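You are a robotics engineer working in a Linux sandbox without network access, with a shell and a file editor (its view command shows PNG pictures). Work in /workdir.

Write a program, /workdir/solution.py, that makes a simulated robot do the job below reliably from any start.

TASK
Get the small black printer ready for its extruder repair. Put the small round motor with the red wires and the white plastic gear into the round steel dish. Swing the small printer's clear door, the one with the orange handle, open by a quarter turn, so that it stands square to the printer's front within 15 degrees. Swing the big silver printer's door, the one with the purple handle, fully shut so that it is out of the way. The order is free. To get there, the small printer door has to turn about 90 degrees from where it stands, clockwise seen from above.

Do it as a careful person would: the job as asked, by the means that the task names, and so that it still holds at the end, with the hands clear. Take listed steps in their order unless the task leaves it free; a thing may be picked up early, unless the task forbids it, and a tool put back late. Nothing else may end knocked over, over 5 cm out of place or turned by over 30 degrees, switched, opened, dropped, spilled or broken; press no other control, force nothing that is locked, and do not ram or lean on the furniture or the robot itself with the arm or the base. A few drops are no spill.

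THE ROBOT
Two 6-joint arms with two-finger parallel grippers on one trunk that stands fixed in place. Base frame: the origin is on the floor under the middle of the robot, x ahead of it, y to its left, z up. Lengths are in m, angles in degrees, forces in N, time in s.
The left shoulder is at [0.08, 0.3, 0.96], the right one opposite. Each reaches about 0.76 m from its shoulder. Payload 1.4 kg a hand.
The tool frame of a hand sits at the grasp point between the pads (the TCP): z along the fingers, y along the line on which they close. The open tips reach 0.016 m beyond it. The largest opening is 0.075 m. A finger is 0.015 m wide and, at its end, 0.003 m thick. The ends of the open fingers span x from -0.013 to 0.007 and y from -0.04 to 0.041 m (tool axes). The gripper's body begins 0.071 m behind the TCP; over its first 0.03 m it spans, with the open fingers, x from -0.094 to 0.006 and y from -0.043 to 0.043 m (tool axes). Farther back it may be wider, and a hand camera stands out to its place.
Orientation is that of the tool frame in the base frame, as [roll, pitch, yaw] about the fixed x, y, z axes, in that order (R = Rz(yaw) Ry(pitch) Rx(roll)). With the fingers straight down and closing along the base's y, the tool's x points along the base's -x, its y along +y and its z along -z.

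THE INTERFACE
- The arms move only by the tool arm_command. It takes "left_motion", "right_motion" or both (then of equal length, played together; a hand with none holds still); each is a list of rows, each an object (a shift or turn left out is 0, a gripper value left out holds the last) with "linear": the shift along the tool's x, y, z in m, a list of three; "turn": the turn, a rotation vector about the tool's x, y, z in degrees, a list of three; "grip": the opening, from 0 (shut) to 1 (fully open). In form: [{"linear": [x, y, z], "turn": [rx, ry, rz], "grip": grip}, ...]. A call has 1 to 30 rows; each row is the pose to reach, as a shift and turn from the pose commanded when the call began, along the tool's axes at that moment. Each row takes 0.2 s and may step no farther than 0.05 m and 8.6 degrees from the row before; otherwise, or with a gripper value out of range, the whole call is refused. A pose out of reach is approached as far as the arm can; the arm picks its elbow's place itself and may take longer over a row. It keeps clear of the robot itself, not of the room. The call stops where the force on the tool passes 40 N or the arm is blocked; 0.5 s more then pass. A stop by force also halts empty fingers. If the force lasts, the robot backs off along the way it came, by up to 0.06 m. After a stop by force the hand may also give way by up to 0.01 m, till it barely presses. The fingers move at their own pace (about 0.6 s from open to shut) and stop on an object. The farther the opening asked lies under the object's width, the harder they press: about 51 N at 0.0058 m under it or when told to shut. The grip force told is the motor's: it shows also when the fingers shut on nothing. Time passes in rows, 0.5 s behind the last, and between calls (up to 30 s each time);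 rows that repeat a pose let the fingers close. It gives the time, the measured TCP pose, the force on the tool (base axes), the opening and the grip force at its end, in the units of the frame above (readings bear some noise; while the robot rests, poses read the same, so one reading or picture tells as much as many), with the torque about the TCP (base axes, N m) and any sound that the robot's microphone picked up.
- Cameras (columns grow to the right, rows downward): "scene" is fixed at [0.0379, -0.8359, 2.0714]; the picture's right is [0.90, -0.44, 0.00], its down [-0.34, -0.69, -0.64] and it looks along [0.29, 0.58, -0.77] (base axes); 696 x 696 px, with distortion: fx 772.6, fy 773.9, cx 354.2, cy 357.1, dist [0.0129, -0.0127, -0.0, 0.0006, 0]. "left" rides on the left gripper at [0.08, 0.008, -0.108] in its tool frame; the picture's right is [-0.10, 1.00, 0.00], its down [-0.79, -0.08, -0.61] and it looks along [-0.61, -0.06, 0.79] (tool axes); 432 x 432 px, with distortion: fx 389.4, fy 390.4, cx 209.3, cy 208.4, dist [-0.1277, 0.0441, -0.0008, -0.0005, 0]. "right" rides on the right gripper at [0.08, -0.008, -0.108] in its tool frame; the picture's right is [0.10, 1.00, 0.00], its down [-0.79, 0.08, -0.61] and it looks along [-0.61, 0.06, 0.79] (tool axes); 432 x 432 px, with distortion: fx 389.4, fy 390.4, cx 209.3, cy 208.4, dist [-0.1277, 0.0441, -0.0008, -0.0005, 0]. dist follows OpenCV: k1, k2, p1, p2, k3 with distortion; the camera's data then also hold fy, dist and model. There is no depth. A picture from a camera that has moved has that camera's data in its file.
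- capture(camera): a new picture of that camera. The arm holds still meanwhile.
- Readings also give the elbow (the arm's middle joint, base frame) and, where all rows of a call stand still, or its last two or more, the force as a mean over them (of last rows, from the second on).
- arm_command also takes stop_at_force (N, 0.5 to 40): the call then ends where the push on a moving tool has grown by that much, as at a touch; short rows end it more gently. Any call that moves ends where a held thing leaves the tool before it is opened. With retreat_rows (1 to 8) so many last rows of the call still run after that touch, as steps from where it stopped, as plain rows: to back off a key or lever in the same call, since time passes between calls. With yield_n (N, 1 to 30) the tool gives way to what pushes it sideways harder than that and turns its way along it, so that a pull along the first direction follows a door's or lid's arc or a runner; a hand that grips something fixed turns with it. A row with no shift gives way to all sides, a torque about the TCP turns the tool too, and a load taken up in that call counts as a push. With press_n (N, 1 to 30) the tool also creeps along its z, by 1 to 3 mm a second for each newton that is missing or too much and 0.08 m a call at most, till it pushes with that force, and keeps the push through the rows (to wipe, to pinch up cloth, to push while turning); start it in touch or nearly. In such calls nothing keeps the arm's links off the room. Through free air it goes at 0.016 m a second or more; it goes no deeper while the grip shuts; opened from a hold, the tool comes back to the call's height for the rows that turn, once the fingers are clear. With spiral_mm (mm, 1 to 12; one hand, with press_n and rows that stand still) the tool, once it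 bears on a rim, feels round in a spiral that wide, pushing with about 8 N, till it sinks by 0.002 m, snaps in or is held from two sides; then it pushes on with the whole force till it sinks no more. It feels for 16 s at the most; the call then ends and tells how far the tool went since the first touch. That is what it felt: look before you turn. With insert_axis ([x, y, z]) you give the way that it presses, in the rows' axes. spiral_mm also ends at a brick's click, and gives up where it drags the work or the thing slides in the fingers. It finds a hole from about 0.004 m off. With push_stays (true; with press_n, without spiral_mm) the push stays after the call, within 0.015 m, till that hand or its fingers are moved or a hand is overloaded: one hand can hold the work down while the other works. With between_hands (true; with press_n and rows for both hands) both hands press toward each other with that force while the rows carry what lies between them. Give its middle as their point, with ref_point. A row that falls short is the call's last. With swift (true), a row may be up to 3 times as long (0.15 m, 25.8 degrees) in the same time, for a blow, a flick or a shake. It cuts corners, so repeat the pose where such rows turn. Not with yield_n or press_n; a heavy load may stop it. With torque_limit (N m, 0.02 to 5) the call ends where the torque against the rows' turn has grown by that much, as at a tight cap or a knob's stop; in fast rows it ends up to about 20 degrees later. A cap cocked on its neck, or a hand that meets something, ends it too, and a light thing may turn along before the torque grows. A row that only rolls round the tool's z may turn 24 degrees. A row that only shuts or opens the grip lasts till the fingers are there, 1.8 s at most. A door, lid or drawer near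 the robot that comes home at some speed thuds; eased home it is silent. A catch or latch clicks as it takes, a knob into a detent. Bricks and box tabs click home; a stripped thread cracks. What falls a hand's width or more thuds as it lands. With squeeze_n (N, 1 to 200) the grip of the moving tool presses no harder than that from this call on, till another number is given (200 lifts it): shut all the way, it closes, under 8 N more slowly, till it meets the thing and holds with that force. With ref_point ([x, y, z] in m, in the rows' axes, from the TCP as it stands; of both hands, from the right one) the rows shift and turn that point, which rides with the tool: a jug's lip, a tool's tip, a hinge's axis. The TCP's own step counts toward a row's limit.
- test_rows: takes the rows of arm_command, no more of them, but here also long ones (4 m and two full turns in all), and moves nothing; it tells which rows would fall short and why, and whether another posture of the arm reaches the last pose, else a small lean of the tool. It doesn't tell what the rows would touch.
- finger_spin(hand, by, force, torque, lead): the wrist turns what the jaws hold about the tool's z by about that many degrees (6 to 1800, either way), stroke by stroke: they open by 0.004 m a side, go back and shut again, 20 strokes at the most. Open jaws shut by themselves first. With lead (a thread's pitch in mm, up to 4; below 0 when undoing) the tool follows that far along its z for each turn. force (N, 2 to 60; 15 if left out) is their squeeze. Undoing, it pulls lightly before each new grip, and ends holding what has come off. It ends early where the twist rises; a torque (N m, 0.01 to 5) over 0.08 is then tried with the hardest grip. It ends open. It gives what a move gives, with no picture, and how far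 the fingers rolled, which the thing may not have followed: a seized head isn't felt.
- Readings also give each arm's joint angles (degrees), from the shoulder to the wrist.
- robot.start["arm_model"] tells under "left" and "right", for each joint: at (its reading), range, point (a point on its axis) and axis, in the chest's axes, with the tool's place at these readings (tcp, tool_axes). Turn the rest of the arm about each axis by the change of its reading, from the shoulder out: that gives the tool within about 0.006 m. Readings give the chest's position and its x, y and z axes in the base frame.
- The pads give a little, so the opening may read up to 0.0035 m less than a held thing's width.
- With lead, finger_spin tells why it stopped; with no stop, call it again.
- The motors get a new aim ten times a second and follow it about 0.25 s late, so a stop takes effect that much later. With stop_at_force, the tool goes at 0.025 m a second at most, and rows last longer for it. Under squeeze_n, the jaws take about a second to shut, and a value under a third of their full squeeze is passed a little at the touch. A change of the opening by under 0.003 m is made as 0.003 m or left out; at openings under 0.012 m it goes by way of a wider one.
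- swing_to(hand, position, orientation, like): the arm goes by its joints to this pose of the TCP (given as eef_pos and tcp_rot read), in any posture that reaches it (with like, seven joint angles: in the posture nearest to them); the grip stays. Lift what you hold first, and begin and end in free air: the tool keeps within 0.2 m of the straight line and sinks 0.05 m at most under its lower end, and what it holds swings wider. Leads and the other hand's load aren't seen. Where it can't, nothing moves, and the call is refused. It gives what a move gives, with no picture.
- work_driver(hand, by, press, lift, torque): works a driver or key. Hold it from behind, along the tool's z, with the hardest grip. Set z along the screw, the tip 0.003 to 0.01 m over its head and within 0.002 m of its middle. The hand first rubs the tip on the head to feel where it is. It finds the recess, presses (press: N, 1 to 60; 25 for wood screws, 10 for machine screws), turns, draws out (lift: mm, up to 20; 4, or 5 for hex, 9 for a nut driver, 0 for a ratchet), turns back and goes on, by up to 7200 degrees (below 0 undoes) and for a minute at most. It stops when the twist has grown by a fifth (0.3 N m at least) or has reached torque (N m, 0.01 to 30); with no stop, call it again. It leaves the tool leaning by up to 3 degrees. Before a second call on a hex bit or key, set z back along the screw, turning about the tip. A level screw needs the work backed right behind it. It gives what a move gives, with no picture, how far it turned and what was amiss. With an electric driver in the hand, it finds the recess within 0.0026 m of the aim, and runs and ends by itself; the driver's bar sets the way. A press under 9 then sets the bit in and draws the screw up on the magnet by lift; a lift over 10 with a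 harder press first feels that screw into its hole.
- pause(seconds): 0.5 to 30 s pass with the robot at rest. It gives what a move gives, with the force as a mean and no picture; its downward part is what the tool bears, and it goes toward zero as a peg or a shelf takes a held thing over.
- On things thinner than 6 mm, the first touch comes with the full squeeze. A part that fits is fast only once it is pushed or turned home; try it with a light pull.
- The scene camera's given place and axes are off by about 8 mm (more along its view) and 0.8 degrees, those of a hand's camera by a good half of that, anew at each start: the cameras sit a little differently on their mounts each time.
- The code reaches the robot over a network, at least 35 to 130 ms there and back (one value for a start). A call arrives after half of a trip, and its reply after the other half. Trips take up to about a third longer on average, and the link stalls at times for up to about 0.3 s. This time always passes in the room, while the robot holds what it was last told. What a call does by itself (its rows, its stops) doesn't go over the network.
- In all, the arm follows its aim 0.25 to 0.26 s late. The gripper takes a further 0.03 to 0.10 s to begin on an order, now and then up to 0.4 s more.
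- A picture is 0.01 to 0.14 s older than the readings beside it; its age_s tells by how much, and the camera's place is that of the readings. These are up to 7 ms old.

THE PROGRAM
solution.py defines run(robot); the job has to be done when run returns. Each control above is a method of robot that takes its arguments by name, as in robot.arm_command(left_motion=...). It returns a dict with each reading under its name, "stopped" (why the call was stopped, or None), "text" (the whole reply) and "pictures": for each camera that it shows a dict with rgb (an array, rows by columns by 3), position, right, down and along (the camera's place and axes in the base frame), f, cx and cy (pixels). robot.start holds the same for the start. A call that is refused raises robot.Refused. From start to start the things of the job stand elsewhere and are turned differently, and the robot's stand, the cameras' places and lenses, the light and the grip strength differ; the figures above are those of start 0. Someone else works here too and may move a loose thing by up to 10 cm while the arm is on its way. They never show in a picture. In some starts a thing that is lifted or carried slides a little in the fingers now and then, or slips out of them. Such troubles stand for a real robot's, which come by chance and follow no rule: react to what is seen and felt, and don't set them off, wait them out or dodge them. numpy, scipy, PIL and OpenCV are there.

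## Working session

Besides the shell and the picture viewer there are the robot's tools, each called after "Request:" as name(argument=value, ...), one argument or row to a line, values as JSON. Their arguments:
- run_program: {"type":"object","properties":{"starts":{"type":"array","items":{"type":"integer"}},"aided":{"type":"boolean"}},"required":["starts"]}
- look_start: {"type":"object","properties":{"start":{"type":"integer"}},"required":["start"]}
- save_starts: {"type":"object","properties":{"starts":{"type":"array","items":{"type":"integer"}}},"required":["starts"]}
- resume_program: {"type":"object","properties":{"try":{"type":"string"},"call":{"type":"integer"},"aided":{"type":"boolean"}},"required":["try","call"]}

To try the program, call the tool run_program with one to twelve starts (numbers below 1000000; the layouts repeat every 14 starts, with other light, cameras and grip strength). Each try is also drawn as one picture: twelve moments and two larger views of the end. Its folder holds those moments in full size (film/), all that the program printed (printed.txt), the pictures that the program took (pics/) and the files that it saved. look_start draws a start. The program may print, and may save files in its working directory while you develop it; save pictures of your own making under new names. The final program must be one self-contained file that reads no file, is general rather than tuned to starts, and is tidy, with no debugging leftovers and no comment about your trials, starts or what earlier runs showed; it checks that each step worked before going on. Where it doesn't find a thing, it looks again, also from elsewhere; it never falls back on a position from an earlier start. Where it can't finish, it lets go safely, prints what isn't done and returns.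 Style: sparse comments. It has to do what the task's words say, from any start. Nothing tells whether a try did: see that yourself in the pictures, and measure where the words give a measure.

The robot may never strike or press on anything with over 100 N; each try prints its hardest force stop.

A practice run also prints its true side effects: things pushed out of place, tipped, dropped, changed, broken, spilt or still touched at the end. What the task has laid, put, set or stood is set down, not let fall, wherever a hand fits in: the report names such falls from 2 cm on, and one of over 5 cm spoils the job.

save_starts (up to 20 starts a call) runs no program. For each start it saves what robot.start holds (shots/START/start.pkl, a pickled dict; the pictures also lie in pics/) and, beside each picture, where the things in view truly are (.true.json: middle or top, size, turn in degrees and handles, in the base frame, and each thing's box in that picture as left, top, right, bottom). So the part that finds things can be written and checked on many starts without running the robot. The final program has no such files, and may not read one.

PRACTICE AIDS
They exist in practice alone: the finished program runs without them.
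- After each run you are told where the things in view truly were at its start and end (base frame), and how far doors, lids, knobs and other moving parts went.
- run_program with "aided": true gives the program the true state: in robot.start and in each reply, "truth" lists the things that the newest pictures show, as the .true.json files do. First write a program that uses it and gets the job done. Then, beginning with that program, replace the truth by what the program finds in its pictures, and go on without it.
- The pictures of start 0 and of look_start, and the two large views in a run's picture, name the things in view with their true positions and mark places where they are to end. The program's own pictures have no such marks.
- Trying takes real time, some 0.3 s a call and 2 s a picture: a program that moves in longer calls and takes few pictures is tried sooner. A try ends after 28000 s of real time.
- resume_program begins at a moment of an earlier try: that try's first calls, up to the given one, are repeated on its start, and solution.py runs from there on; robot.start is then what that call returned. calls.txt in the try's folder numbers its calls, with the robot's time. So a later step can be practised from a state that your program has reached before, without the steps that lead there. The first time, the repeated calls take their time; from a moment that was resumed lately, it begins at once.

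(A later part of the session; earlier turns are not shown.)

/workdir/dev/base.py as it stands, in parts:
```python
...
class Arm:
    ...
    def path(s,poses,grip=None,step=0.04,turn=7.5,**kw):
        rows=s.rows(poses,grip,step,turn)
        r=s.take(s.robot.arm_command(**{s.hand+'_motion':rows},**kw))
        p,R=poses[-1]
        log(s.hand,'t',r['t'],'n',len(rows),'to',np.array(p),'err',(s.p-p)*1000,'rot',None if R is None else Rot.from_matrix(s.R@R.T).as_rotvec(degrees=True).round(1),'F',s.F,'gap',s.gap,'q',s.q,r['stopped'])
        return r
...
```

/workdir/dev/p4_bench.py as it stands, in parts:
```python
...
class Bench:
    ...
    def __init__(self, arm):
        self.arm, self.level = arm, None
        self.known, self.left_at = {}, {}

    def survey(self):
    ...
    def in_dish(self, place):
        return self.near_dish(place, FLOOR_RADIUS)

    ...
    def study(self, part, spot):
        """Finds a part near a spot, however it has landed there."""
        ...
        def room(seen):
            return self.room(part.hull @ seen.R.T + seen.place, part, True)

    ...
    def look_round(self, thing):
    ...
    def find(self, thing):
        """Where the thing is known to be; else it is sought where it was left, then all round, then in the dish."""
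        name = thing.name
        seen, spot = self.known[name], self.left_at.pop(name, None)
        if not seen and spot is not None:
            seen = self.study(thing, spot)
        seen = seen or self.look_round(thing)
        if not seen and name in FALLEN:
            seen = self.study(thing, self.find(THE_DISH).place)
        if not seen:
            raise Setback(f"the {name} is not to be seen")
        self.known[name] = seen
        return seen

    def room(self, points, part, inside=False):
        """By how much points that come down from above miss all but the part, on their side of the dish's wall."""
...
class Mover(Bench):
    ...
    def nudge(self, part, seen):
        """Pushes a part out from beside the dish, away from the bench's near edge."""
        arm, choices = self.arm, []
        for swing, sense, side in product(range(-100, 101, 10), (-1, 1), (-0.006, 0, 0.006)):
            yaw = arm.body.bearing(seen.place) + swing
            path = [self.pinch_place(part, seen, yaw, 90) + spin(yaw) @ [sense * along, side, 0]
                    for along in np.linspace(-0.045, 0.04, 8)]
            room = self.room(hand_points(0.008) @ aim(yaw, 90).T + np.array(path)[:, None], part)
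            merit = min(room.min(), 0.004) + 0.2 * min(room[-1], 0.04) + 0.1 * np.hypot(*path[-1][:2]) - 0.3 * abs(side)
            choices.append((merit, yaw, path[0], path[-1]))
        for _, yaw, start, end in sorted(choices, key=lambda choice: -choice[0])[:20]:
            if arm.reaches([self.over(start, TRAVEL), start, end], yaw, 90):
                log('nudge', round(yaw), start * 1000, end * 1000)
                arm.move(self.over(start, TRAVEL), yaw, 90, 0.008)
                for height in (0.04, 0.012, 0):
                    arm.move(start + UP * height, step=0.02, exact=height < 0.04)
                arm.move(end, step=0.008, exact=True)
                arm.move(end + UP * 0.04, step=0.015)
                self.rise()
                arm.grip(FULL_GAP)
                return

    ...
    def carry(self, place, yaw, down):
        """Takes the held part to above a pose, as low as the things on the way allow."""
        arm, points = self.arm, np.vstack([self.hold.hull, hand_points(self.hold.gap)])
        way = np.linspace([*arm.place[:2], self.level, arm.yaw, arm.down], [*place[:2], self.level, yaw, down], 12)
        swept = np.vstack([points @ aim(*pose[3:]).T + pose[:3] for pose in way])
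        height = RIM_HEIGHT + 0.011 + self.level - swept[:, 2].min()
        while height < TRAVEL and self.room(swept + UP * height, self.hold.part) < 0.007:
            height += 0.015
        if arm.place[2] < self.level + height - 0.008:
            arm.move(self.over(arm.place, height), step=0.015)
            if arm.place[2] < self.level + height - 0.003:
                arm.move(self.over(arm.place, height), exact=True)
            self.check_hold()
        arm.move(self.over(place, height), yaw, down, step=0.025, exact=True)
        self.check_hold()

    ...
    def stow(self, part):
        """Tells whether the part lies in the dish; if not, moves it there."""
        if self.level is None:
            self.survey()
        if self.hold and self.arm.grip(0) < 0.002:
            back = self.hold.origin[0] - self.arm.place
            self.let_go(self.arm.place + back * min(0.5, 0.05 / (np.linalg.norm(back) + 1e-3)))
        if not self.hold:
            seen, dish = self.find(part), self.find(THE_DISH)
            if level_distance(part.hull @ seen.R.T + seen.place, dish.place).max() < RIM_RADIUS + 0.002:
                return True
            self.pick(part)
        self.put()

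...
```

```bash
cd /workdir && cat dev/p2_*.py
```

```text
def evidence(view, kind, blur):
    """How strongly each pixel shows brightness or one of the colours."""
    key = kind, round(2 * blur) / 2
    if kind not in view.cache:
        r, g, b = np.moveaxis(cv2.GaussianBlur(view.rgb, (0, 0), 0.5), 2, 0)
        if kind == "light":
            view.cache[kind] = np.sqrt((r + g + b) / 3 + 5) / 4
        elif kind == "edge":
            view.cache[kind] = 2 * np.tanh(6 * np.hypot(*np.gradient(evidence(view, "light", 0.5))))
        elif kind == "contour":
            # The slope's doubled angle, as a complex number: it reads the same whichever side is brighter.
            slope = np.tensordot([1j, 1], np.gradient(evidence(view, "light", 0.5)), 1)
            view.cache[kind] = 2 * slope ** 2 / (np.abs(slope) ** 2 + 0.0025)
        elif kind == "red":
            view.cache[kind] = np.clip(5 * (r - g - 0.5 * np.abs(g - b)) / (r + 25) - 0.3, 0, 1.5)
        elif kind == "blue":
            view.cache[kind] = np.clip(4 * np.minimum(b - r, 3 * (g - r)) / (b + 25) - 0.7, 0, 1.5)
        elif kind == "orange":
            view.cache[kind] = np.clip(3 * np.minimum(r - b, 3 * (r - g)) / (r + 120), 0, 1.5)
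        else:
            view.cache[kind] = np.clip(4 * np.minimum(b - g, 6 * (r - g) + 0.3 * b) / (b + 60), 0, 1.5)
    if key not in view.cache:
        view.cache[key] = gaussian_filter(view.cache[kind], max(key[1], 0.3))
    return view.cache[key]


def circle(radius, height=0.0, count=36):
    angles = np.linspace(0, 2 * np.pi, count, endpoint=False)
    return np.c_[radius * np.cos(angles), radius * np.sin(angles), np.full(count, height)]


def border(points, kind, weight, depth=(0, 0, 0)):
    """The closed edge of a plate; depth is half of the plate's thickness."""
    n = len(points)
    along = np.roll(points, -1, axis=0) - np.roll(points, 1, axis=0)
    return (points, along, points - points.mean(axis=0), np.tile(depth, (n, 1)),
            np.zeros(n), np.full(n, kind), np.full(n, weight / n))


def tube(corners, radius, kind, weight, step=0.003):
    line = resample(np.array(corners, float), step)
    along, n = np.gradient(line, axis=0), 2 * len(line)
    return (np.vstack([line, line]), np.vstack([along, -along]), np.zeros((n, 3)), np.zeros((n, 3)),
            np.full(n, radius), np.full(n, kind), np.full(n, weight / n))


def seam(radius, height, step=0.006):
    ring = circle(radius, height, 60)
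    return tube(np.vstack([ring, ring[:1]]), 0.0003, "edge", 1, step)


class Shape:
    """Edges of a rigid thing; each is brighter or more coloured on its inner side."""

    def __init__(self, *strands):
        self.points, along, self.outward, self.depth, self.radius, self.kind, weight = (
            np.concatenate(column) for column in zip(*strands))
        self.along, self.weight = unit(along), weight / weight.sum()
        self.kinds = {kind: self.kind == kind for kind in np.unique(self.kind)}

    def score(self, view, place, R, width, shifts=np.zeros((1, 3))):
        """Mean contrast across the edges that are in view, for each shift of the place."""
        pixel = np.linalg.norm(place - view.c) / view.f
        width = max(width, 1.3 * pixel)
        normal = np.cross(self.along, unit(self.points + (place - view.c) @ R))
        length = np.linalg.norm(normal, axis=1)
        out = (normal * self.outward).sum(axis=1) / length
        normal /= np.where(out < 0, -length, length)[:, None]
        reach = self.radius + np.abs((normal * self.depth).sum(axis=1))
        inner, outer = (view.project((self.points + normal * k[:, None]) @ R.T + place + shifts[:, None])
                        for k in (reach - np.minimum(width, reach + np.abs(out)), reach + width))
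        seen = sample(view.clear, inner) * sample(view.clear, outer) * self.weight
        contrast = np.zeros(seen.shape)
        for kind, part in self.kinds.items():
            image = evidence(view, kind, 0.45 * width / pixel)
            a, b = inner[:, part], outer[:, part]
            if kind == "contour":
                contrast[:, part] = (sample(image, (a + b) / 2) * (unit(a - b) @ [1, -1j]) ** 2).real
            else:
                contrast[:, part] = sample(image, a) - sample(image, b)
        # A tube seen end-on proves nothing either way.
        proof = 0.35 + np.where(self.radius > 0.001, length, 1) * (np.tanh(1.5 * contrast) - 0.35)
        return (seen * proof).sum(axis=1) / (0.7 * seen.sum(axis=1) + 0.3)


class Sighting(namedtuple("Sighting", "place R score", defaults=[0])):
    @property
    def yaw(self):
        return heading(self.R[:, 0])


def ranked(sightings):
    return sorted(filter(None, sightings), key=lambda s: -s.score)


def best_of(sightings):
    return next(iter(ranked(sightings)), None)


def rough_fit(shape, views, guess, reach, depths=(0.0,), step=0.004):
    """Best place on a grid round the guess."""
    ticks = np.arange(-reach, reach + step / 2, step)
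    shifts = np.stack(np.meshgrid(ticks, ticks, depths), -1).reshape(-1, 3)
    scores = np.mean([shape.score(view, guess.place, guess.R, 0.8 * step, shifts) for view in views], axis=0)
    return Sighting(guess.place + shifts[scores.argmax()], guess.R, scores.max())


def fine_fit(shape, views, guess, slack, widths=(0.0025, 0.0012), turns=UP[None]):
    """Refines a pose, turning it about the given axes; along the line of sight it may stray by about `slack`."""
    ray = unit(guess.place - views[-1].c)
    side = unit(np.cross(ray, UP + [0.01, 0, 0]))
    axes, x = np.array([side, np.cross(ray, side), ray]), np.zeros(3 + len(turns))

    def pose(x):
        return guess.place + x[:3] @ axes, turn(x[3:] @ turns) @ guess.R

    for width in widths:
        def score(x):
            return np.mean([shape.score(view, *pose(x), width)[0] for view in views]) - 0.01 * (x[2] / slack) ** 2
        steps = [width, width, min(slack, 4 * width)] + [2500 * width] * len(turns)
        x, value = climb(score, x, steps, 40 * len(x))
    return Sighting(*pose(x), value)


def narrow_down(shape, views, fits, count, widths, slack, turns=UP[None]):
    """Refines ever fewer of the best fits ever more finely."""
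    for width in widths:
        fits = ranked(fine_fit(shape, views, fit, slack, [width], turns) for fit in ranked(fits)[:count])
        count = count // 3
    return fits


def blobs(view, kind, radius, level, count):
    """Places on a level plane where the picture shows a patch of about that radius."""
    step = radius / 5
    ticks = np.arange(-0.45, 0.45, step)
    plane = np.stack(np.meshgrid(view.c[0] + ticks, view.c[1] + ticks, [level]), -1)[:, :, 0]
    uv = view.project(plane)
    seen = sample(view.clear, uv) * ((plane - view.c) @ view.R[:, 2] > 0.05)
    shown = sample(evidence(view, kind, 1), uv) * seen
    inner, outer = (gaussian_filter(shown, s) / (gaussian_filter(seen, s) + 0.01) for s in (3, 6))
    patch = (inner - outer) * (gaussian_filter(seen, 3) > 0.3)
    peaks = (patch == cv2.dilate(patch, np.ones((7, 7)))) & (patch > 0)
    return plane[peaks][np.argsort(-patch[peaks])[:count]]


def handle_shape(colour, height, leg, bend, radius):
    """An upright bow handle about its bar's middle; x points away from the door."""
    arc = circle(bend, count=16)[:5] + [-bend, height / 2 - bend, 0]
    top = np.vstack([arc, [-leg, height / 2, 0]])[:, [0, 2, 1]]
    return Shape(tube(np.vstack([(top * [1, 1, -1])[::-1], top]), radius, colour, 1))


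def plate(corners, height):
    corners = np.vstack([corners, corners[:1]])
    return resample(np.c_[corners, np.full(len(corners), height)], 3)[:-1] / 1000


# The motor's origin is the middle of its back, the gear's that of its disc; z runs along their shafts.
HALF_FLANGE = np.array([[23.4, 1.5], [20.4, 5.2], [9.4, 13.3], [4.2, 15.7], [0, 16.2],
                        [-4.2, 15.7], [-9.4, 13.3], [-20.4, 5.2], [-23.4, 1.5]])
FLANGE = plate(np.vstack([HALF_FLANGE, -HALF_FLANGE]), 14) @ spin(20).T
PLUG = plate(np.array([[-47.8, 11], [-35.2, 11], [-35.2, 22.2], [-47.8, 22.2]]), 5)
WIRES = [np.c_[wire, np.full(len(wire), 1.5)] / 1000 for wire in (
    [(-40, 10), (-36.6, 0.7), (-28.4, -9.5), (-20.2, -16.7), (-15.7, -18.3)],
    [(-20.2, -1.3), (-28.4, 10), (-34, 25.3)],
    [(13, 21.2), (12, 29.4), (7.9, 37.2), (-0.3, 42.1)])]
RIM_RADIUS, RIM_HEIGHT, FLOOR_RADIUS, FLOOR_HEIGHT = 0.0555, 0.031, 0.0468, 0.009

DISH = Shape(border(circle(RIM_RADIUS, RIM_HEIGHT, 60), "light", 1),
             seam(RIM_RADIUS, RIM_HEIGHT), seam(FLOOR_RADIUS, FLOOR_HEIGHT))
MOTOR = Shape(border(FLANGE, "light", 3), border(PLUG, "light", 1),
              *(tube(wire, 0.0026, "red", len(wire) / 5) for wire in WIRES))
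GEAR = Shape(border(circle(0.012), "light", 3, UP * 0.0015), tube([UP * 0.012, UP * 0.0245], 0.0031, "light", 1))
STICK = Shape(tube([UP * 0.05, UP * 0.093], 0.0125, "blue", 2), tube([UP * 0.005, UP * 0.035], 0.012, "light", 1))
# The flange's shine counts for less where the motor is tipped or lies on steel.
FALLEN_MOTOR = Shape(border(FLANGE[::2], "light", 1),
                     tube([[-0.046, 0.0166, 0.0025], [-0.037, 0.0166, 0.0025]], 0.004, "light", 1, 0.004),
                     tube([[-0.0415, 0.013, 0.0025], [-0.0415, 0.02, 0.0025]], 0.004, "light", 1, 0.004),
                     *(tube(wire, 0.0026, "red", len(wire) / 4, 0.005) for wire in WIRES))
GEAR_ON_STEEL = Shape(*(border(circle(0.012), kind, 3, UP * 0.0015) for kind in ("light", "contour")),
                      tube([UP * 0.008, UP * 0.0245], 0.0031, "contour", 1))
```

```bash
cd /workdir && cat dev/p5_*.py dev/p6_*.py dev/mk.sh dev/sum.sh dev/show.sh dev/debug.py dev/t10.py
```

```text
# hinge: its place from the handle's bar, in the handle's axes; approach: the tool's heading at the handle.
Door = namedtuple("Door", "name shape colour hinge approach opening looks")

SMALL_DOOR = Door("small printer's door", handle_shape("orange", 0.088, 0.03, 0.013, 0.0045), "orange",
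                  np.array([-0.025, -0.213, 0]), -5, 0.03,
                  [((0.42, 0.26, 1.02), 5, 45), ((0.48, 0.18, 0.98), 15, 30), ((0.45, 0.35, 1.05), -8, 40),
                   ((0.40, 0.20, 1.00), -10, 35), ((0.40, 0.30, 1.00), 25, 35)])
BIG_DOOR = Door("big printer's door", handle_shape("purple", 0.11, 0.03, 0.013, 0.0055), "purple",
                np.array([-0.062, 0.318, 0]), 25, 0.038,
                [((0.30, -0.33, 0.98), 10, 50), ((0.28, -0.42, 1.08), 10, 50), ((0.28, -0.52, 1.00), 15, 42),
                 ((0.26, -0.62, 1.04), 18, 40), ((0.30, -0.25, 1.00), 20, 40), ((0.26, -0.55, 1.00), -10, 40)])
# Where a handle lies in the tool frame when the camera sees all of it from close by.
IN_SIGHT = np.array([-0.05, 0, 0.11])


def search_handle(door, view, near=None):
    """Tries the handle's bar on the pixels of its colour, at a range of distances, facing the camera's side."""
    uv = np.argwhere((evidence(view, door.colour, 1) * view.clear)[::3, ::3] > 0.6)[:, ::-1] * 3
    rays = view.sight(uv[::len(uv) // 1000 + 1]) @ view.R.T if len(uv) else np.zeros((0, 3))
    layers = [view.c + far * rays for far in np.geomspace(0.16, 0.65, 24)]
    layers = [places if near is None else places[np.linalg.norm(places - near, axis=1) < 0.06] for places in layers]
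    found = []
    for side in (-85, -45, 45, 85):
        rough = []
        for places in filter(len, layers):
            middle = places.mean(axis=0)
            R = spin(heading(view.c - middle) + side)
            scores = door.shape.score(view, middle, R, 0.004, places - middle)
            rough.append(Sighting(places[scores.argmax()], R, scores.max()))
        if rough:
            found.append(fine_fit(door.shape, [view], best_of(rough), 0.04))
    # Seen end-on, the bow is a mere line that fits at any distance.
    best = best_of(s for s in found if 15 < abs(wrap(s.yaw - heading(view.c - s.place))) < 120)
    log('handle', best, [(round(s.yaw), round(float(s.score), 2)) for s in found])
    return best if best and best.score > (0.6 if near is None else 0.45) else None


class Swing:
    """Finds a door's handle and leads it round the hinge."""

    def __init__(self, arm, door):
        self.arm, self.door, self.radius = arm, door, np.linalg.norm(door.hinge)
        self.seen = self.origin = self.home = None

    def find(self):
        """Looks for the handle; once the door may have swung out, from farther back."""
        arm, views = self.arm, []
        looks = [((x if self.origin is None else min(x, 0.3), y, z), yaw, down)
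                 for (x, y, z), yaw, down in self.door.looks]
        arm.grip(FULL_GAP)
        if not arm.body.offsets.any():
            views = [arm.look_from(pose) for pose in looks[:4]]
            arm.body.calibrate(views)
            log('calib', arm.body.offsets, arm.body.mount * 1000)
        found = [search_handle(self.door, view) for view in views]
        for pose in looks[len(views):]:
            if any(s and s.score > 0.7 for s in found):
                break
            found.append(search_handle(self.door, arm.look_from(pose)))
        self.seen = best_of(found)
        if not self.seen:
            raise Setback(f"the handle of the {self.door.name} is not to be seen")

    def stance(self):
        """Heading and dip from which the hand sees the bow from its side and reaches it, if possible with ease."""
        yaws = sorted(np.arange(-60, 36, 5), key=lambda yaw: abs(yaw - self.door.approach + 1))
        yaws = [yaw for yaw in yaws if abs(wrap(self.seen.yaw + 180 - yaw)) > 38][:4]
        for spare, yaw, down in product((0.012, 0, -0.015, -0.04), yaws, (10, 5, 0, -5, -10)):
            R = aim(yaw, down)
            if self.arm.reaches([self.seen.place - R @ IN_SIGHT, self.seen.place + spare * R[:, 2]], yaw, down):
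                log('stance', spare, yaw, down)
                return yaw, down
        self.seen = None
        raise Setback(f"the {self.door.name} is out of reach")

    def inspect(self):
        """Brings the hand in front of the handle and measures it from there."""
        if not self.seen:
            self.find()
        for _ in range(3):
            near = self.seen
            yaw, down = self.stance()
            self.arm.move(near.place - aim(yaw, down) @ IN_SIGHT, yaw, down, self.door.opening)
            view = self.arm.look()
            self.seen = search_handle(self.door, view, near.place) or search_handle(self.door, view)
            if not self.seen:
                break
            if np.linalg.norm(self.seen.place - near.place) < 0.015:
                return self.seen.place
        raise Setback(f"the handle of the {self.door.name} is not where it was")

    def angle(self, a, b):
        """The turn that takes the handle from one place to the other."""
        return 2 * np.degrees(np.arcsin(min(1, level_distance(a, b) / (2 * self.radius))))

    def turn_by(self, goal, stride):
        """Turns the door clockwise, `stride` degrees at a time, until its goal or its catch."""
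        arm = self.arm
        arm.clicked = False
        if self.origin is None:
            self.origin = self.seen.place
        try:
            for back in (0.055, 0.025, 0.002):
                arm.move(self.seen.place - back * aim(arm.yaw, arm.down)[:, 2], step=0.015, exact=back < 0.05)
            arm.grip(0, squeeze_n=200)
            self.lead(goal, stride)
        finally:
            self.home = Sighting(arm.place, self.seen.R) if arm.clicked else None
            persist(f"the {self.door.name} is not let go", 3, self.release)

    def release(self):
        arm = self.arm
        arm.relax()
        arm.grip(self.door.opening)
        arm.move(arm.place - 0.05 * aim(arm.yaw, arm.down)[:, 2], step=0.015)
        return True

    def lead(self, goal, stride):
        """Follows the arc, refitting the hinge on the way; where the door resists, the push grows in small steps."""
        arm, sense = self.arm, np.sign(goal)
        start, yaw, facing = arm.place, arm.yaw, self.seen.yaw
        track, hinge = [], start + spin(facing) @ self.door.hinge
        asked, turned, resists = 0, 0, False

        def fit(x):
            radii = level_distance(np.array(track), start + spin(facing + x[0]) @ self.door.hinge)
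            return -(((radii - self.radius) / 0.003) ** 2).sum() - (x[0] / 6) ** 2

        while turned < abs(goal) - 1.5:
            if not 0.006 < arm.now.gap < 0.016:
                raise Setback(f"the fingers are not on the handle of the {self.door.name}")
            latched = self.door is BIG_DOOR and arm.clicked
            if latched and resists:
                return
            if np.radians(asked - turned) * self.radius > 0.055:
                raise Setback(f"the {self.door.name} is stuck")
            step = min(0.007 / np.radians(self.radius) if resists or latched else stride, abs(goal) - turned, 5 + turned)
            angles = sense * np.linspace(asked, asked + step, 9)[1:]
            arm.follow([hinge + spin(-a) @ (start - hinge) for a in angles], yaw - 0.35 * angles)
            resists = self.angle(start, arm.place) - turned < 0.8 * step
            asked, turned = asked + step, self.angle(start, arm.place)
            track.append(arm.place)
            skew = climb(fit, [0], [2])[0][0]
            hinge = start + spin(facing + skew) @ self.door.hinge
            self.seen = Sighting(arm.place, spin(facing + skew - sense * turned))
            log(f'asked {asked:.1f} turned {turned:.1f} skew {skew:.1f}')

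    def open_square(self):
        """Tells whether the door stands a quarter turn from where it was; if not, turns it there."""
        place = self.inspect()
        missing = 90 if self.origin is None else 90 - self.angle(self.origin, place)
        log('missing', missing)
        if abs(missing) < 6:
            return True
        self.turn_by(missing, 15)

    def shut(self):
        """Tells whether the door has stayed where its catch took it; if not, leads it there."""
        place = self.inspect()
        log('rebound', self.home and (place - self.home.place) @ self.home.R[:, 0] * 1000)
        if self.home and (place - self.home.place) @ self.home.R[:, 0] < 0.012:
            return True
        self.turn_by(170, 4)


def withdraw(arm, place, down):
    arm.move(place, 0, down)
    return True


def run(robot):
    left, right = Arm(robot, "left"), Arm(robot, "right")
    mover = Mover(left)

    def stow(part):
        done = persist(f"the {part.name} is not seen to lie in the dish", 10, mover.stow, part)
        persist(f"the {part.name} is not put back", 2, mover.put_back)
        return done

    motor_stowed = stow(THE_MOTOR)
    stow(THE_GEAR)
    if motor_stowed:
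        mover.doubt(THE_MOTOR)
        stow(THE_MOTOR)

    persist("the small printer's door does not stand square", 6, Swing(left, SMALL_DOOR).open_square)
    persist("the left hand is not clear", 2, withdraw, left, (0.31, 0.34, 1.0), 60)
    persist("the right hand is not raised", 2, withdraw, right, (0.32, -0.3, 0.95), 70)
    persist("the big printer's door is not shut", 5, Swing(right, BIG_DOOR).shut)
    persist("the right hand is not clear", 2, withdraw, right, (0.35, -0.3, 1.0), 60)
#!/bin/sh
# mk.sh final | mk.sh debug | mk.sh <test file>
cd /workdir
case $1 in
final) cat dev/p[0-9]_*.py | grep -v '^ *log(' > solution.py;;
debug) cat dev/p[0-9]_*.py dev/debug.py > solution.py;;
*) cat dev/p[0-9]_*.py $1 dev/debug.py > solution.py;;
esac
python3 -m py_compile solution.py
#!/bin/sh
# sum.sh NNN : short summary of the logs of one run
for d in /workdir/runs/$1_start*; do
echo "$(basename $d): $(grep 'SETBACK\|^study\|^look round.*<\|^missing\|^rebound\|^real\|^stance [-0]* ' $d/log.txt | sed -e 's/np.float64//g; s/study in dish \([a-z]\)[a-z]* .* s\([0-9.]*\)>, \([-0-9]*\).*/\1\2(\3)/; s/study fallen \([a-z]\)[a-z]* .* tilt \([0-9]*\) s\([0-9.]*\)>.*/F\1\3@\2/; s/\(missing\|rebound\) \([-0-9]*\)\.\([0-9]\).*/\1 \2.\3/; s/missing 90//; s/real time/rt/' | cut -c1-110 | tr '\n' ' ')"
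done
#!/bin/sh
# compact log: show.sh rundir [from] [to]
sed -e 's/array(//g; s/np.float64//g; s/  */ /g' /workdir/runs/$1/log.txt | sed -n "${2:-1},${3:-\$}p" | cut -c1-${W:-200}


import pickle as _pk, time as _time
np.set_printoptions(precision=1, suppress=True, linewidth=200)
def log(*a):
    with open('log.txt', 'a') as f: print(*a, file=f)
Sighting.__repr__ = lambda s: '<%.1f %.1f %.1f yaw %.0f tilt %.0f s%.2f>' % (*(s.place * 1000), s.yaw, np.degrees(np.arccos(np.clip(s.R[2, 2], -1, 1))), s.score)
class Spy:
    def __init__(s, robot):
        s.r = robot; s.start = robot.start; s.Refused = robot.Refused; s.n = 0; s.last = robot.start; s.calls = 0; s.truth = {t['name']: t for t in robot.start.get('truth', [])}
    def __getattr__(s, k):
        s.calls += 1
        return getattr(s.r, k)
    def capture(s, camera):
        s.calls += 1
        c = s.r.capture(camera=camera); c['read'] = s.last
        s.truth.update({t['name']: t for t in c.get('truth', [])})
        _pk.dump(c, open(f'cap_{s.n:03d}.pkl', 'wb')); log(f'   [{s.calls}] cap {s.n} {camera}'); s.n += 1
        return c
    def arm_command(s, **k):
        s.calls += 1
        s.last = s.r.arm_command(**k); return s.last
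_play = Arm.play
def _logged(self, poses, grip=None, **o):
    try: _play(self, poses, grip, **o)
    finally: _note(self, poses)
def _note(self, poses):
    r = self.robot.last
    extra = [l for l in r['text'].split('\n') if l and not l.startswith(('left', 'right', 'chest', 't:', 'stopped'))]
    log(f"   [{self.robot.calls}] {self.hand[0]} t{r['t']:.1f} n{len(poses)} at", self.place * 1000, 'lag', (self.now.p - poses[-1][0]) * 1000, Rotation.from_matrix(self.now.R @ poses[-1][1].T).as_rotvec(degrees=True), f'yaw {self.yaw:.0f} dn {self.down:.0f} F', self.now.force, f'gap {self.now.gap*1000:.1f}', r['stopped'] or '', *extra)
Arm.play = _logged
_run = run
def run(robot):
    t0 = _time.time()
    _run(Spy(robot)); log('real time', round(_time.time() - t0))


_carry = Mover.carry
_dropped = {}
NAMES = {'motor': 'small round motor', 'gear': 'white gear'}
def _slip(self, place, yaw, down):
    name = self.hold.part.name
    rng = _dropped.setdefault('rng', np.random.default_rng(int(abs(self.arm.body.mount[0]) * 1e7) + 1))
    if _dropped.get(name, 0) >= 1:
        return _carry(self, place, yaw, down)
    _dropped[name] = _dropped.get(name, 0) + 1
    d = self.known['dish'].place
    u = spin(rng.uniform(-15, 15)) @ unit((self.hold.origin[0] - d) * [1, 1, 0])
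    off = rng.uniform(0.055, 0.08)
    L = self.arm
    _carry(self, d + u * off, L.body.bearing(d) + rng.uniform(-70, 70), down)
    log('DROP', name, 'off', round(off * 1000))
    L.grip(L.now.gap + 0.012)
    L.grip(0)
    self.check_hold()
Mover.carry = _slip
_study = Bench.study
def _told(self, part, spot):
    found = _study(self, part, spot)
    T = self.arm.robot.truth
    t, d = T.get(NAMES[part.name]), T.get('steel parts dish')
    log('TRUTH', part.name, found, t and (t['centre'], t['yaw'], t['tilt'], 'r', round(1000 * level_distance(np.array(t['centre']), np.array(d['centre'])))))
    return found
Bench.study = _told
def run(robot):
    mover = Mover(Arm(robot, 'left'))
    for part in (THE_MOTOR, THE_GEAR):
        persist(part.name, 10, mover.stow, part)
        persist('put back', 2, mover.put_back)
```

```bash
cd /workdir && cp dev/p4_bench.py dev/old/p4_bench_c7.py && python3 - <<'E'
import re
p='dev/p4_bench.py'; s=open(p).read()
def rep(a,b):
    global s
    assert s.count(a)==1,(a,s.count(a)); s=s.replace(a,b)
rep("            height += 0.015\n","            height += 0.004\n")
rep("""        self.known, self.left_at = {}, {}
""","""        self.known, self.left_at, self.slipped = {}, {}, set()
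""")
rep("""            seen = self.study(thing, spot)
        seen = seen or self.look_round(thing)
""","""            seen = self.study(thing, spot)
        if seen and name in self.slipped and seen.score < thing.sure and self.in_dish(seen.place):
            # The dish's shine can pass for a part.
            seen = self.look_round(thing) or seen
        self.slipped.discard(name)
        seen = seen or self.look_round(thing)
""")
rep("""            back = self.hold.origin[0] - self.arm.place
""","""            self.slipped.add(self.hold.part.name)
            back = self.hold.origin[0] - self.arm.place
""")
rep("""            merit = min(room.min(), 0.004) + 0.2 * min(room[-1], 0.04) + 0.1 * np.hypot(*path[-1][:2]) - 0.3 * abs(side)
            choices.append((merit, yaw, path[0], path[-1]))
""","""            merit = min(room.min(), 0.004) + 0.2 * min(room[-1], 0.04) - 0.3 * abs(side)
            choices.append((merit + 0.1 * np.hypot(*path[-1][:2]), yaw, path[0], path[-1]))
""")
open(p,'w').write(s)
p='dev/p5_doors.py'; s=open(p).read()
rep("""            step = min(0.007 / np.radians(self.radius) if resists or latched else stride, abs(goal) - turned, 5 + turned)
""","""            step = 0.007 / np.radians(self.radius) if resists or latched else stride
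            step = min(step, abs(goal) - turned, 5 + turned)
""")
open(p,'w').write(s)
E
dev/mk.sh final && awk 'length>120{print FILENAME": "FNR": "length}' solution.py; python3 -m pyflakes solution.py 2>&1 | head; wc solution.py
grep -n "cm into\|let fall" -r runs/017*/printed.txt | head; ls runs/017_start20 | head -20
```

```text
python3.13: No module named pyflakes
 1158  6858 57196 solution.py
calls.txt
cap_000.pkl
cap_001.pkl
cap_002.pkl
cap_003.pkl
cap_004.pkl
cap_005.pkl
cap_006.pkl
cap_007.pkl
cap_008.pkl
cap_009.pkl
cap_010.pkl
cap_011.pkl
cap_012.pkl
cap_013.pkl
cap_014.pkl
cap_015.pkl
cap_016.pkl
cap_017.pkl
cap_018.pkl
```

```bash
cd /workdir && cat > tmp/unused.py <<'E'
import ast,re,collections
src=open('/workdir/solution.py').read(); t=ast.parse(src)
words=collections.Counter(re.findall(r'[A-Za-z_]\w*',src))
for n in ast.walk(t):
    if isinstance(n,(ast.FunctionDef,ast.ClassDef)) and words[n.name]<2 and not n.name.startswith('__'): print('unused def',n.name)
    if isinstance(n,ast.FunctionDef):
        st={x.id for x in ast.walk(n) if isinstance(x,ast.Name) and isinstance(x.ctx,ast.Store)}|{a.arg for a in n.args.args}
        ld={x.id for x in ast.walk(n) if isinstance(x,ast.Name) and isinstance(x.ctx,ast.Load)}
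        if st-ld-{'_','self'}: print(n.name,'unused local',st-ld-{'_','self'})
for n in t.body:
    if isinstance(n,ast.Assign):
        for x in ast.walk(n):
            if isinstance(x,ast.Name) and isinstance(x.ctx,ast.Store) and words[x.id]<2: print('unused global',x.id)
    if isinstance(n,(ast.Import,ast.ImportFrom)):
        for a in n.names:
            if words[(a.asname or a.name)]<2: print('unused import',a.name)
st={x.attr for x in ast.walk(t) if isinstance(x,ast.Attribute) and isinstance(x.ctx,ast.Store)}
ld={x.attr for x in ast.walk(t) if isinstance(x,ast.Attribute) and isinstance(x.ctx,ast.Load)}
print('attrs never read',st-ld)
E
python3 tmp/unused.py; dev/mk.sh debug
```

```text
unused def run
grasp_pose unused local {'cost'}
attrs never read {'force'}
```

Request:
run_program(
  starts=[42,43,44,45,46,47,48,49,50,51,52,53],
)

```text
start 42: the program ran to its end; ended at 229 s after 149 calls; force stops 0; side effects: none; picture: runs/018_start42/film.png
truly, at the start (base frame, m): small round motor middle [0.483, 0.139, 0.76], turned -37.0 degrees; steel parts dish middle [0.39, 0.231, 0.766], turned 140.0 degrees; white gear middle [0.267, 0.283, 0.757], turned -53.0 degrees; small printer door middle [0.762, 0.281, 1.002], turned to 0.0 degrees (shut 0.0, open 115.0); big printer door middle [0.682, -0.415, 1.038], turned to 70.0 degrees (shut 0.0, open 160.0); glue stick middle [0.414, 0.428, 0.798], turned -45.0 degrees; label maker power button middle [0.569, 0.354, 0.79], slid to -0.0 (shut 0.0, open 0.002); label maker middle [0.582, 0.322, 0.775], turned -31.0 degrees; printed block middle [0.417, 0.502, 0.76], turned -45.0 degrees; label maker print button middle [0.617, 0.325, 0.79], slid to -0.0 (shut 0.0, open 0.002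); printer print button middle [0.64, -0.223, 0.796], slid to -0.0 (shut 0.0, open 0.002); printer heat button middle [0.654, -0.237, 0.796], slid to -0.0 (shut 0.0, open 0.002); purple spacer middle [0.62, 0.17, 0.753], turned -3.0 degrees; 34 mm screw middle [0.55, 0.076, 0.752], turned 96.0 degrees; washer middle [0.567, 0.08, 0.75], turned -35.0 degrees; threaded rod middle [0.643, -0.102, 0.95], turned to -0.0 degrees (shut 0.0, open 360.0)
truly, at the end (base frame, m): small round motor middle [0.387, 0.236, 0.771], turned -51.0 degrees; steel parts dish middle [0.39, 0.231, 0.766], turned 140.0 degrees; white gear middle [0.406, 0.259, 0.768], turned 66.0 degrees; small printer door middle [0.585, 0.274, 1.002], turned to 88.1 degrees (shut 0.0, open 115.0); big printer door middle [0.697, -0.22, 1.038], turned to 0.0 degrees (shut 0.0, open 160.0); glue stick middle [0.414, 0.428, 0.798], turned -45.0 degrees; printed block middle [0.417, 0.502, 0.76], turned -45.0 degrees; label maker power button middle [0.569, 0.354, 0.79], slid to -0.0 (shut 0.0, open 0.002); threaded rod middle [0.643, -0.102, 0.95], turned to -0.0 degrees (shut 0.0, open 360.0); printer print button middle [0.64, -0.223, 0.796], slid to -0.0 (shut 0.0, open 0.002); printer heat button middle [0.654, -0.237, 0.796], slid to -0.0 (shut 0.0, open 0.002); label maker middle [0.582, 0.322, 0.775], turned -31.0 degrees; printer home button middle [0.669, -0.251, 0.796], slid to -0.0 (shut 0.0, open 0.002); press handle middle [0.312, 0.708, 0.954], slid to -0.0 (shut 0.0, open 0.058); printer bed button middle [0.683, -0.264, 0.796], slid to -0.0 (shut 0.0, open 0.002); printer light button middle [0.698, -0.278, 0.796], slid to -0.0 (shut 0.0, open 0.002)
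truly, parts that move: small printer door turns from 0 (shut) to 115 (open) degrees: 0 at the start, 0 to 88.1 on the way, 88.1 at the end; big printer door turns from 0 (shut) to 160 (open) degrees: 70 at the start, -0 to 70.4 on the way, 0 at the end; label maker power button slides from 0 (shut) to 2 (open) mm: -0 at the start, -0 to -0 on the way, -0 at the end; label maker print button slides from 0 (shut) to 2 (open) mm: -0 at the start, -0 to -0 on the way, -0 at the end; printer print button slides from 0 (shut) to 2 (open) mm: -0 at the start, -0 to -0 on the way, -0 at the end; printer heat button slides from 0 (shut) to 2 (open) mm: -0 at the start, -0 to -0 on the way, -0 at the end; threaded rod turns from 0 (shut) to 360 (open) degrees: -0 at the start, -0 to -0 on the way, -0 at the end; press handle slides from 0 (shut) to 58 (open) mm: -0 at the start, -0 to -0 on the way, -0 at the end

start 43: the program ran to its end; ended at 757 s after 446 calls; force stops 1, the hardest at 40 N; side effects: none; picture: runs/018_start43/film.png
truly, at the start (base frame, m): small round motor middle [0.455, 0.083, 0.76], turned 102.0 degrees; steel parts dish middle [0.396, 0.233, 0.766], turned 41.0 degrees; white gear middle [0.258, 0.393, 0.757], turned 98.0 degrees; small printer door middle [0.762, 0.281, 1.002], turned to 0.0 degrees (shut 0.0, open 115.0); big printer door middle [0.682, -0.415, 1.038], turned to 70.0 degrees (shut 0.0, open 160.0); glue stick middle [0.414, 0.428, 0.798], turned -45.0 degrees; label maker power button middle [0.569, 0.354, 0.79], slid to -0.0 (shut 0.0, open 0.002); label maker middle [0.582, 0.322, 0.775], turned -31.0 degrees; printed block middle [0.417, 0.502, 0.76], turned -45.0 degrees; label maker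 print button middle [0.617, 0.325, 0.79], slid to -0.0 (shut 0.0, open 0.002); filament end middle [0.349, 0.498, 0.752], turned -37.0 degrees; steel drive gear middle [0.586, 0.171, 0.754], turned -15.0 degrees; printer print button middle [0.64, -0.223, 0.796], slid to -0.0 (shut 0.0, open 0.002); printer heat button middle [0.654, -0.237, 0.796], slid to -0.0 (shut 0.0, open 0.002); purple spacer middle [0.62, 0.17, 0.753], turned -3.0 degrees; printed block middle [0.361, 0.559, 0.76], turned -45.0 degrees
truly, at the end (base frame, m): small round motor middle [0.39, 0.227, 0.771], turned 87.0 degrees; steel parts dish middle [0.393, 0.233, 0.766], turned 37.0 degrees; white gear middle [0.374, 0.23, 0.775], turned 26.0 degrees; small printer door middle [0.582, 0.276, 1.002], turned to 89.6 degrees (shut 0.0, open 115.0); big printer door middle [0.697, -0.22, 1.038], turned to 0.0 degrees (shut 0.0, open 160.0); glue stick middle [0.414, 0.428, 0.798], turned -45.0 degrees; filament end middle [0.349, 0.498, 0.752], turned -37.0 degrees; printed block middle [0.417, 0.502, 0.76], turned -45.0 degrees; printed block middle [0.361, 0.559, 0.76], turned -45.0 degrees; label maker power button middle [0.569, 0.354, 0.79], slid to -0.0 (shut 0.0, open 0.002); label maker middle [0.582, 0.322, 0.775], turned -31.0 degrees; threaded rod middle [0.643, -0.102, 0.95], turned to -0.0 degrees (shut 0.0, open 360.0); label maker print button middle [0.617, 0.325, 0.79], slid to -0.0 (shut 0.0, open 0.002); press handle middle [0.312, 0.708, 0.954], slid to -0.0 (shut 0.0, open 0.058); printer print button middle [0.64, -0.223, 0.796], slid to -0.0 (shut 0.0, open 0.002); pliers middle [0.218, 0.612, 0.758], turned -41.0 degrees
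truly, parts that move: small printer door turns from 0 (shut) to 115 (open) degrees: 0 at the start, 0 to 89.6 on the way, 89.6 at the end; big printer door turns from 0 (shut) to 160 (open) degrees: 70 at the start, 0 to 70.6 on the way, 0 at the end; label maker power button slides from 0 (shut) to 2 (open) mm: -0 at the start, -0 to -0 on the way, -0 at the end; label maker print button slides from 0 (shut) to 2 (open) mm: -0 at the start, -0 to -0 on the way, -0 at the end; printer print button slides from 0 (shut) to 2 (open) mm: -0 at the start, -0 to -0 on the way, -0 at the end; printer heat button slides from 0 (shut) to 2 (open) mm: -0 at the start, -0 to -0 on the way, -0 at the end; press handle slides from 0 (shut) to 58 (open) mm: -0 at the start, -0 to -0 on the way, -0 at the end; printer home button slides from 0 (shut) to 2 (open) mm: -0 at the start, -0 to -0 on the way, -0 at the end
Not done: the gear is not seen to lie in the dish (the gear is not to be seen).

start 44: the program ran to its end; ended at 239 s after 151 calls; force stops 0; side effects: none; picture: runs/018_start44/film.png
truly, at the start (base frame, m): small round motor middle [0.425, 0.129, 0.76], turned -143.0 degrees; steel parts dish middle [0.32, 0.186, 0.766], turned -140.0 degrees; white gear middle [0.253, 0.49, 0.757], turned 116.0 degrees; small printer door middle [0.727, 0.316, 1.002], turned to 0.0 degrees (shut 0.0, open 115.0); big printer door middle [0.646, -0.379, 1.038], turned to 70.0 degrees (shut 0.0, open 160.0); glue stick middle [0.378, 0.463, 0.798], turned -45.0 degrees; label maker middle [0.547, 0.357, 0.775], turned -31.0 degrees; label maker print button middle [0.582, 0.36, 0.79], slid to -0.0 (shut 0.0, open 0.002); steel drive gear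 middle [0.551, 0.206, 0.754], turned -15.0 degrees; 6 mm screw middle [0.519, 0.165, 0.752], turned -9.0 degrees; steel pin middle [0.554, 0.186, 0.751], turned -25.0 degrees; purple spacer middle [0.584, 0.205, 0.753], turned -3.0 degrees; 12 mm screw middle [0.488, 0.102, 0.752], turned -163.0 degrees; 10 mm screw middle [0.542, 0.134, 0.752], turned -74.0 degrees; 10 mm screw middle [0.537, 0.126, 0.752], turned -59.0 degrees; 34 mm screw middle [0.514, 0.112, 0.752], turned 96.0 degrees
truly, at the end (base frame, m): small round motor middle [0.321, 0.179, 0.771], turned -146.0 degrees; steel parts dish middle [0.32, 0.186, 0.766], turned -140.0 degrees; white gear middle [0.34, 0.159, 0.768], turned -48.0 degrees; small printer door middle [0.546, 0.312, 1.002], turned to 90.0 degrees (shut 0.0, open 115.0); big printer door middle [0.662, -0.185, 1.038], turned to 0.0 degrees (shut 0.0, open 160.0); glue stick middle [0.378, 0.463, 0.798], turned -45.0 degrees; filament end middle [0.314, 0.534, 0.752], turned -37.0 degrees; printed block middle [0.382, 0.537, 0.76], turned -45.0 degrees; printer print button middle [0.604, -0.188, 0.796], slid to -0.0 (shut 0.0, open 0.002); threaded rod middle [0.607, -0.067, 0.95], turned to -0.0 degrees (shut 0.0, open 360.0); printer heat button middle [0.619, -0.202, 0.796], slid to -0.0 (shut 0.0, open 0.002); label maker middle [0.547, 0.357, 0.775], turned -31.0 degrees; label maker print button middle [0.582, 0.36, 0.79], slid to -0.0 (shut 0.0, open 0.002); printer home button middle [0.633, -0.215, 0.796], slid to -0.0 (shut 0.0, open 0.002); printer bed button middle [0.648, -0.229, 0.796], slid to -0.0 (shut 0.0, open 0.002); printer light button middle [0.663, -0.243, 0.796], slid to -0.0 (shut 0.0, open 0.002)
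truly, parts that move: small printer door turns from 0 (shut) to 115 (open) degrees: 0 at the start, 0 to 90 on the way, 90 at the end; big printer door turns from 0 (shut) to 160 (open) degrees: 70 at the start, -0 to 70.5 on the way, 0 at the end; label maker print button slides from 0 (shut) to 2 (open) mm: -0 at the start, -0 to -0 on the way, -0 at the end; printer home button slides from 0 (shut) to 2 (open) mm: -0 at the start, -0 to -0 on the way, -0 at the end; printer bed button slides from 0 (shut) to 2 (open) mm: -0 at the start, -0 to -0 on the way, -0 at the end; printer light button slides from 0 (shut) to 2 (open) mm: -0 at the start, -0 to -0 on the way, -0 at the end; press handle slides from 0 (shut) to 58 (open) mm: -0 at the start, -0 to -0 on the way, -0 at the end; threaded rod turns from 0 (shut) to 360 (open) degrees: -0 at the start, -0 to -0 on the way, -0 at the end

start 45: the program ran to its end; ended at 275 s after 166 calls; force stops 0; side effects: none; picture: runs/018_start45/film.png
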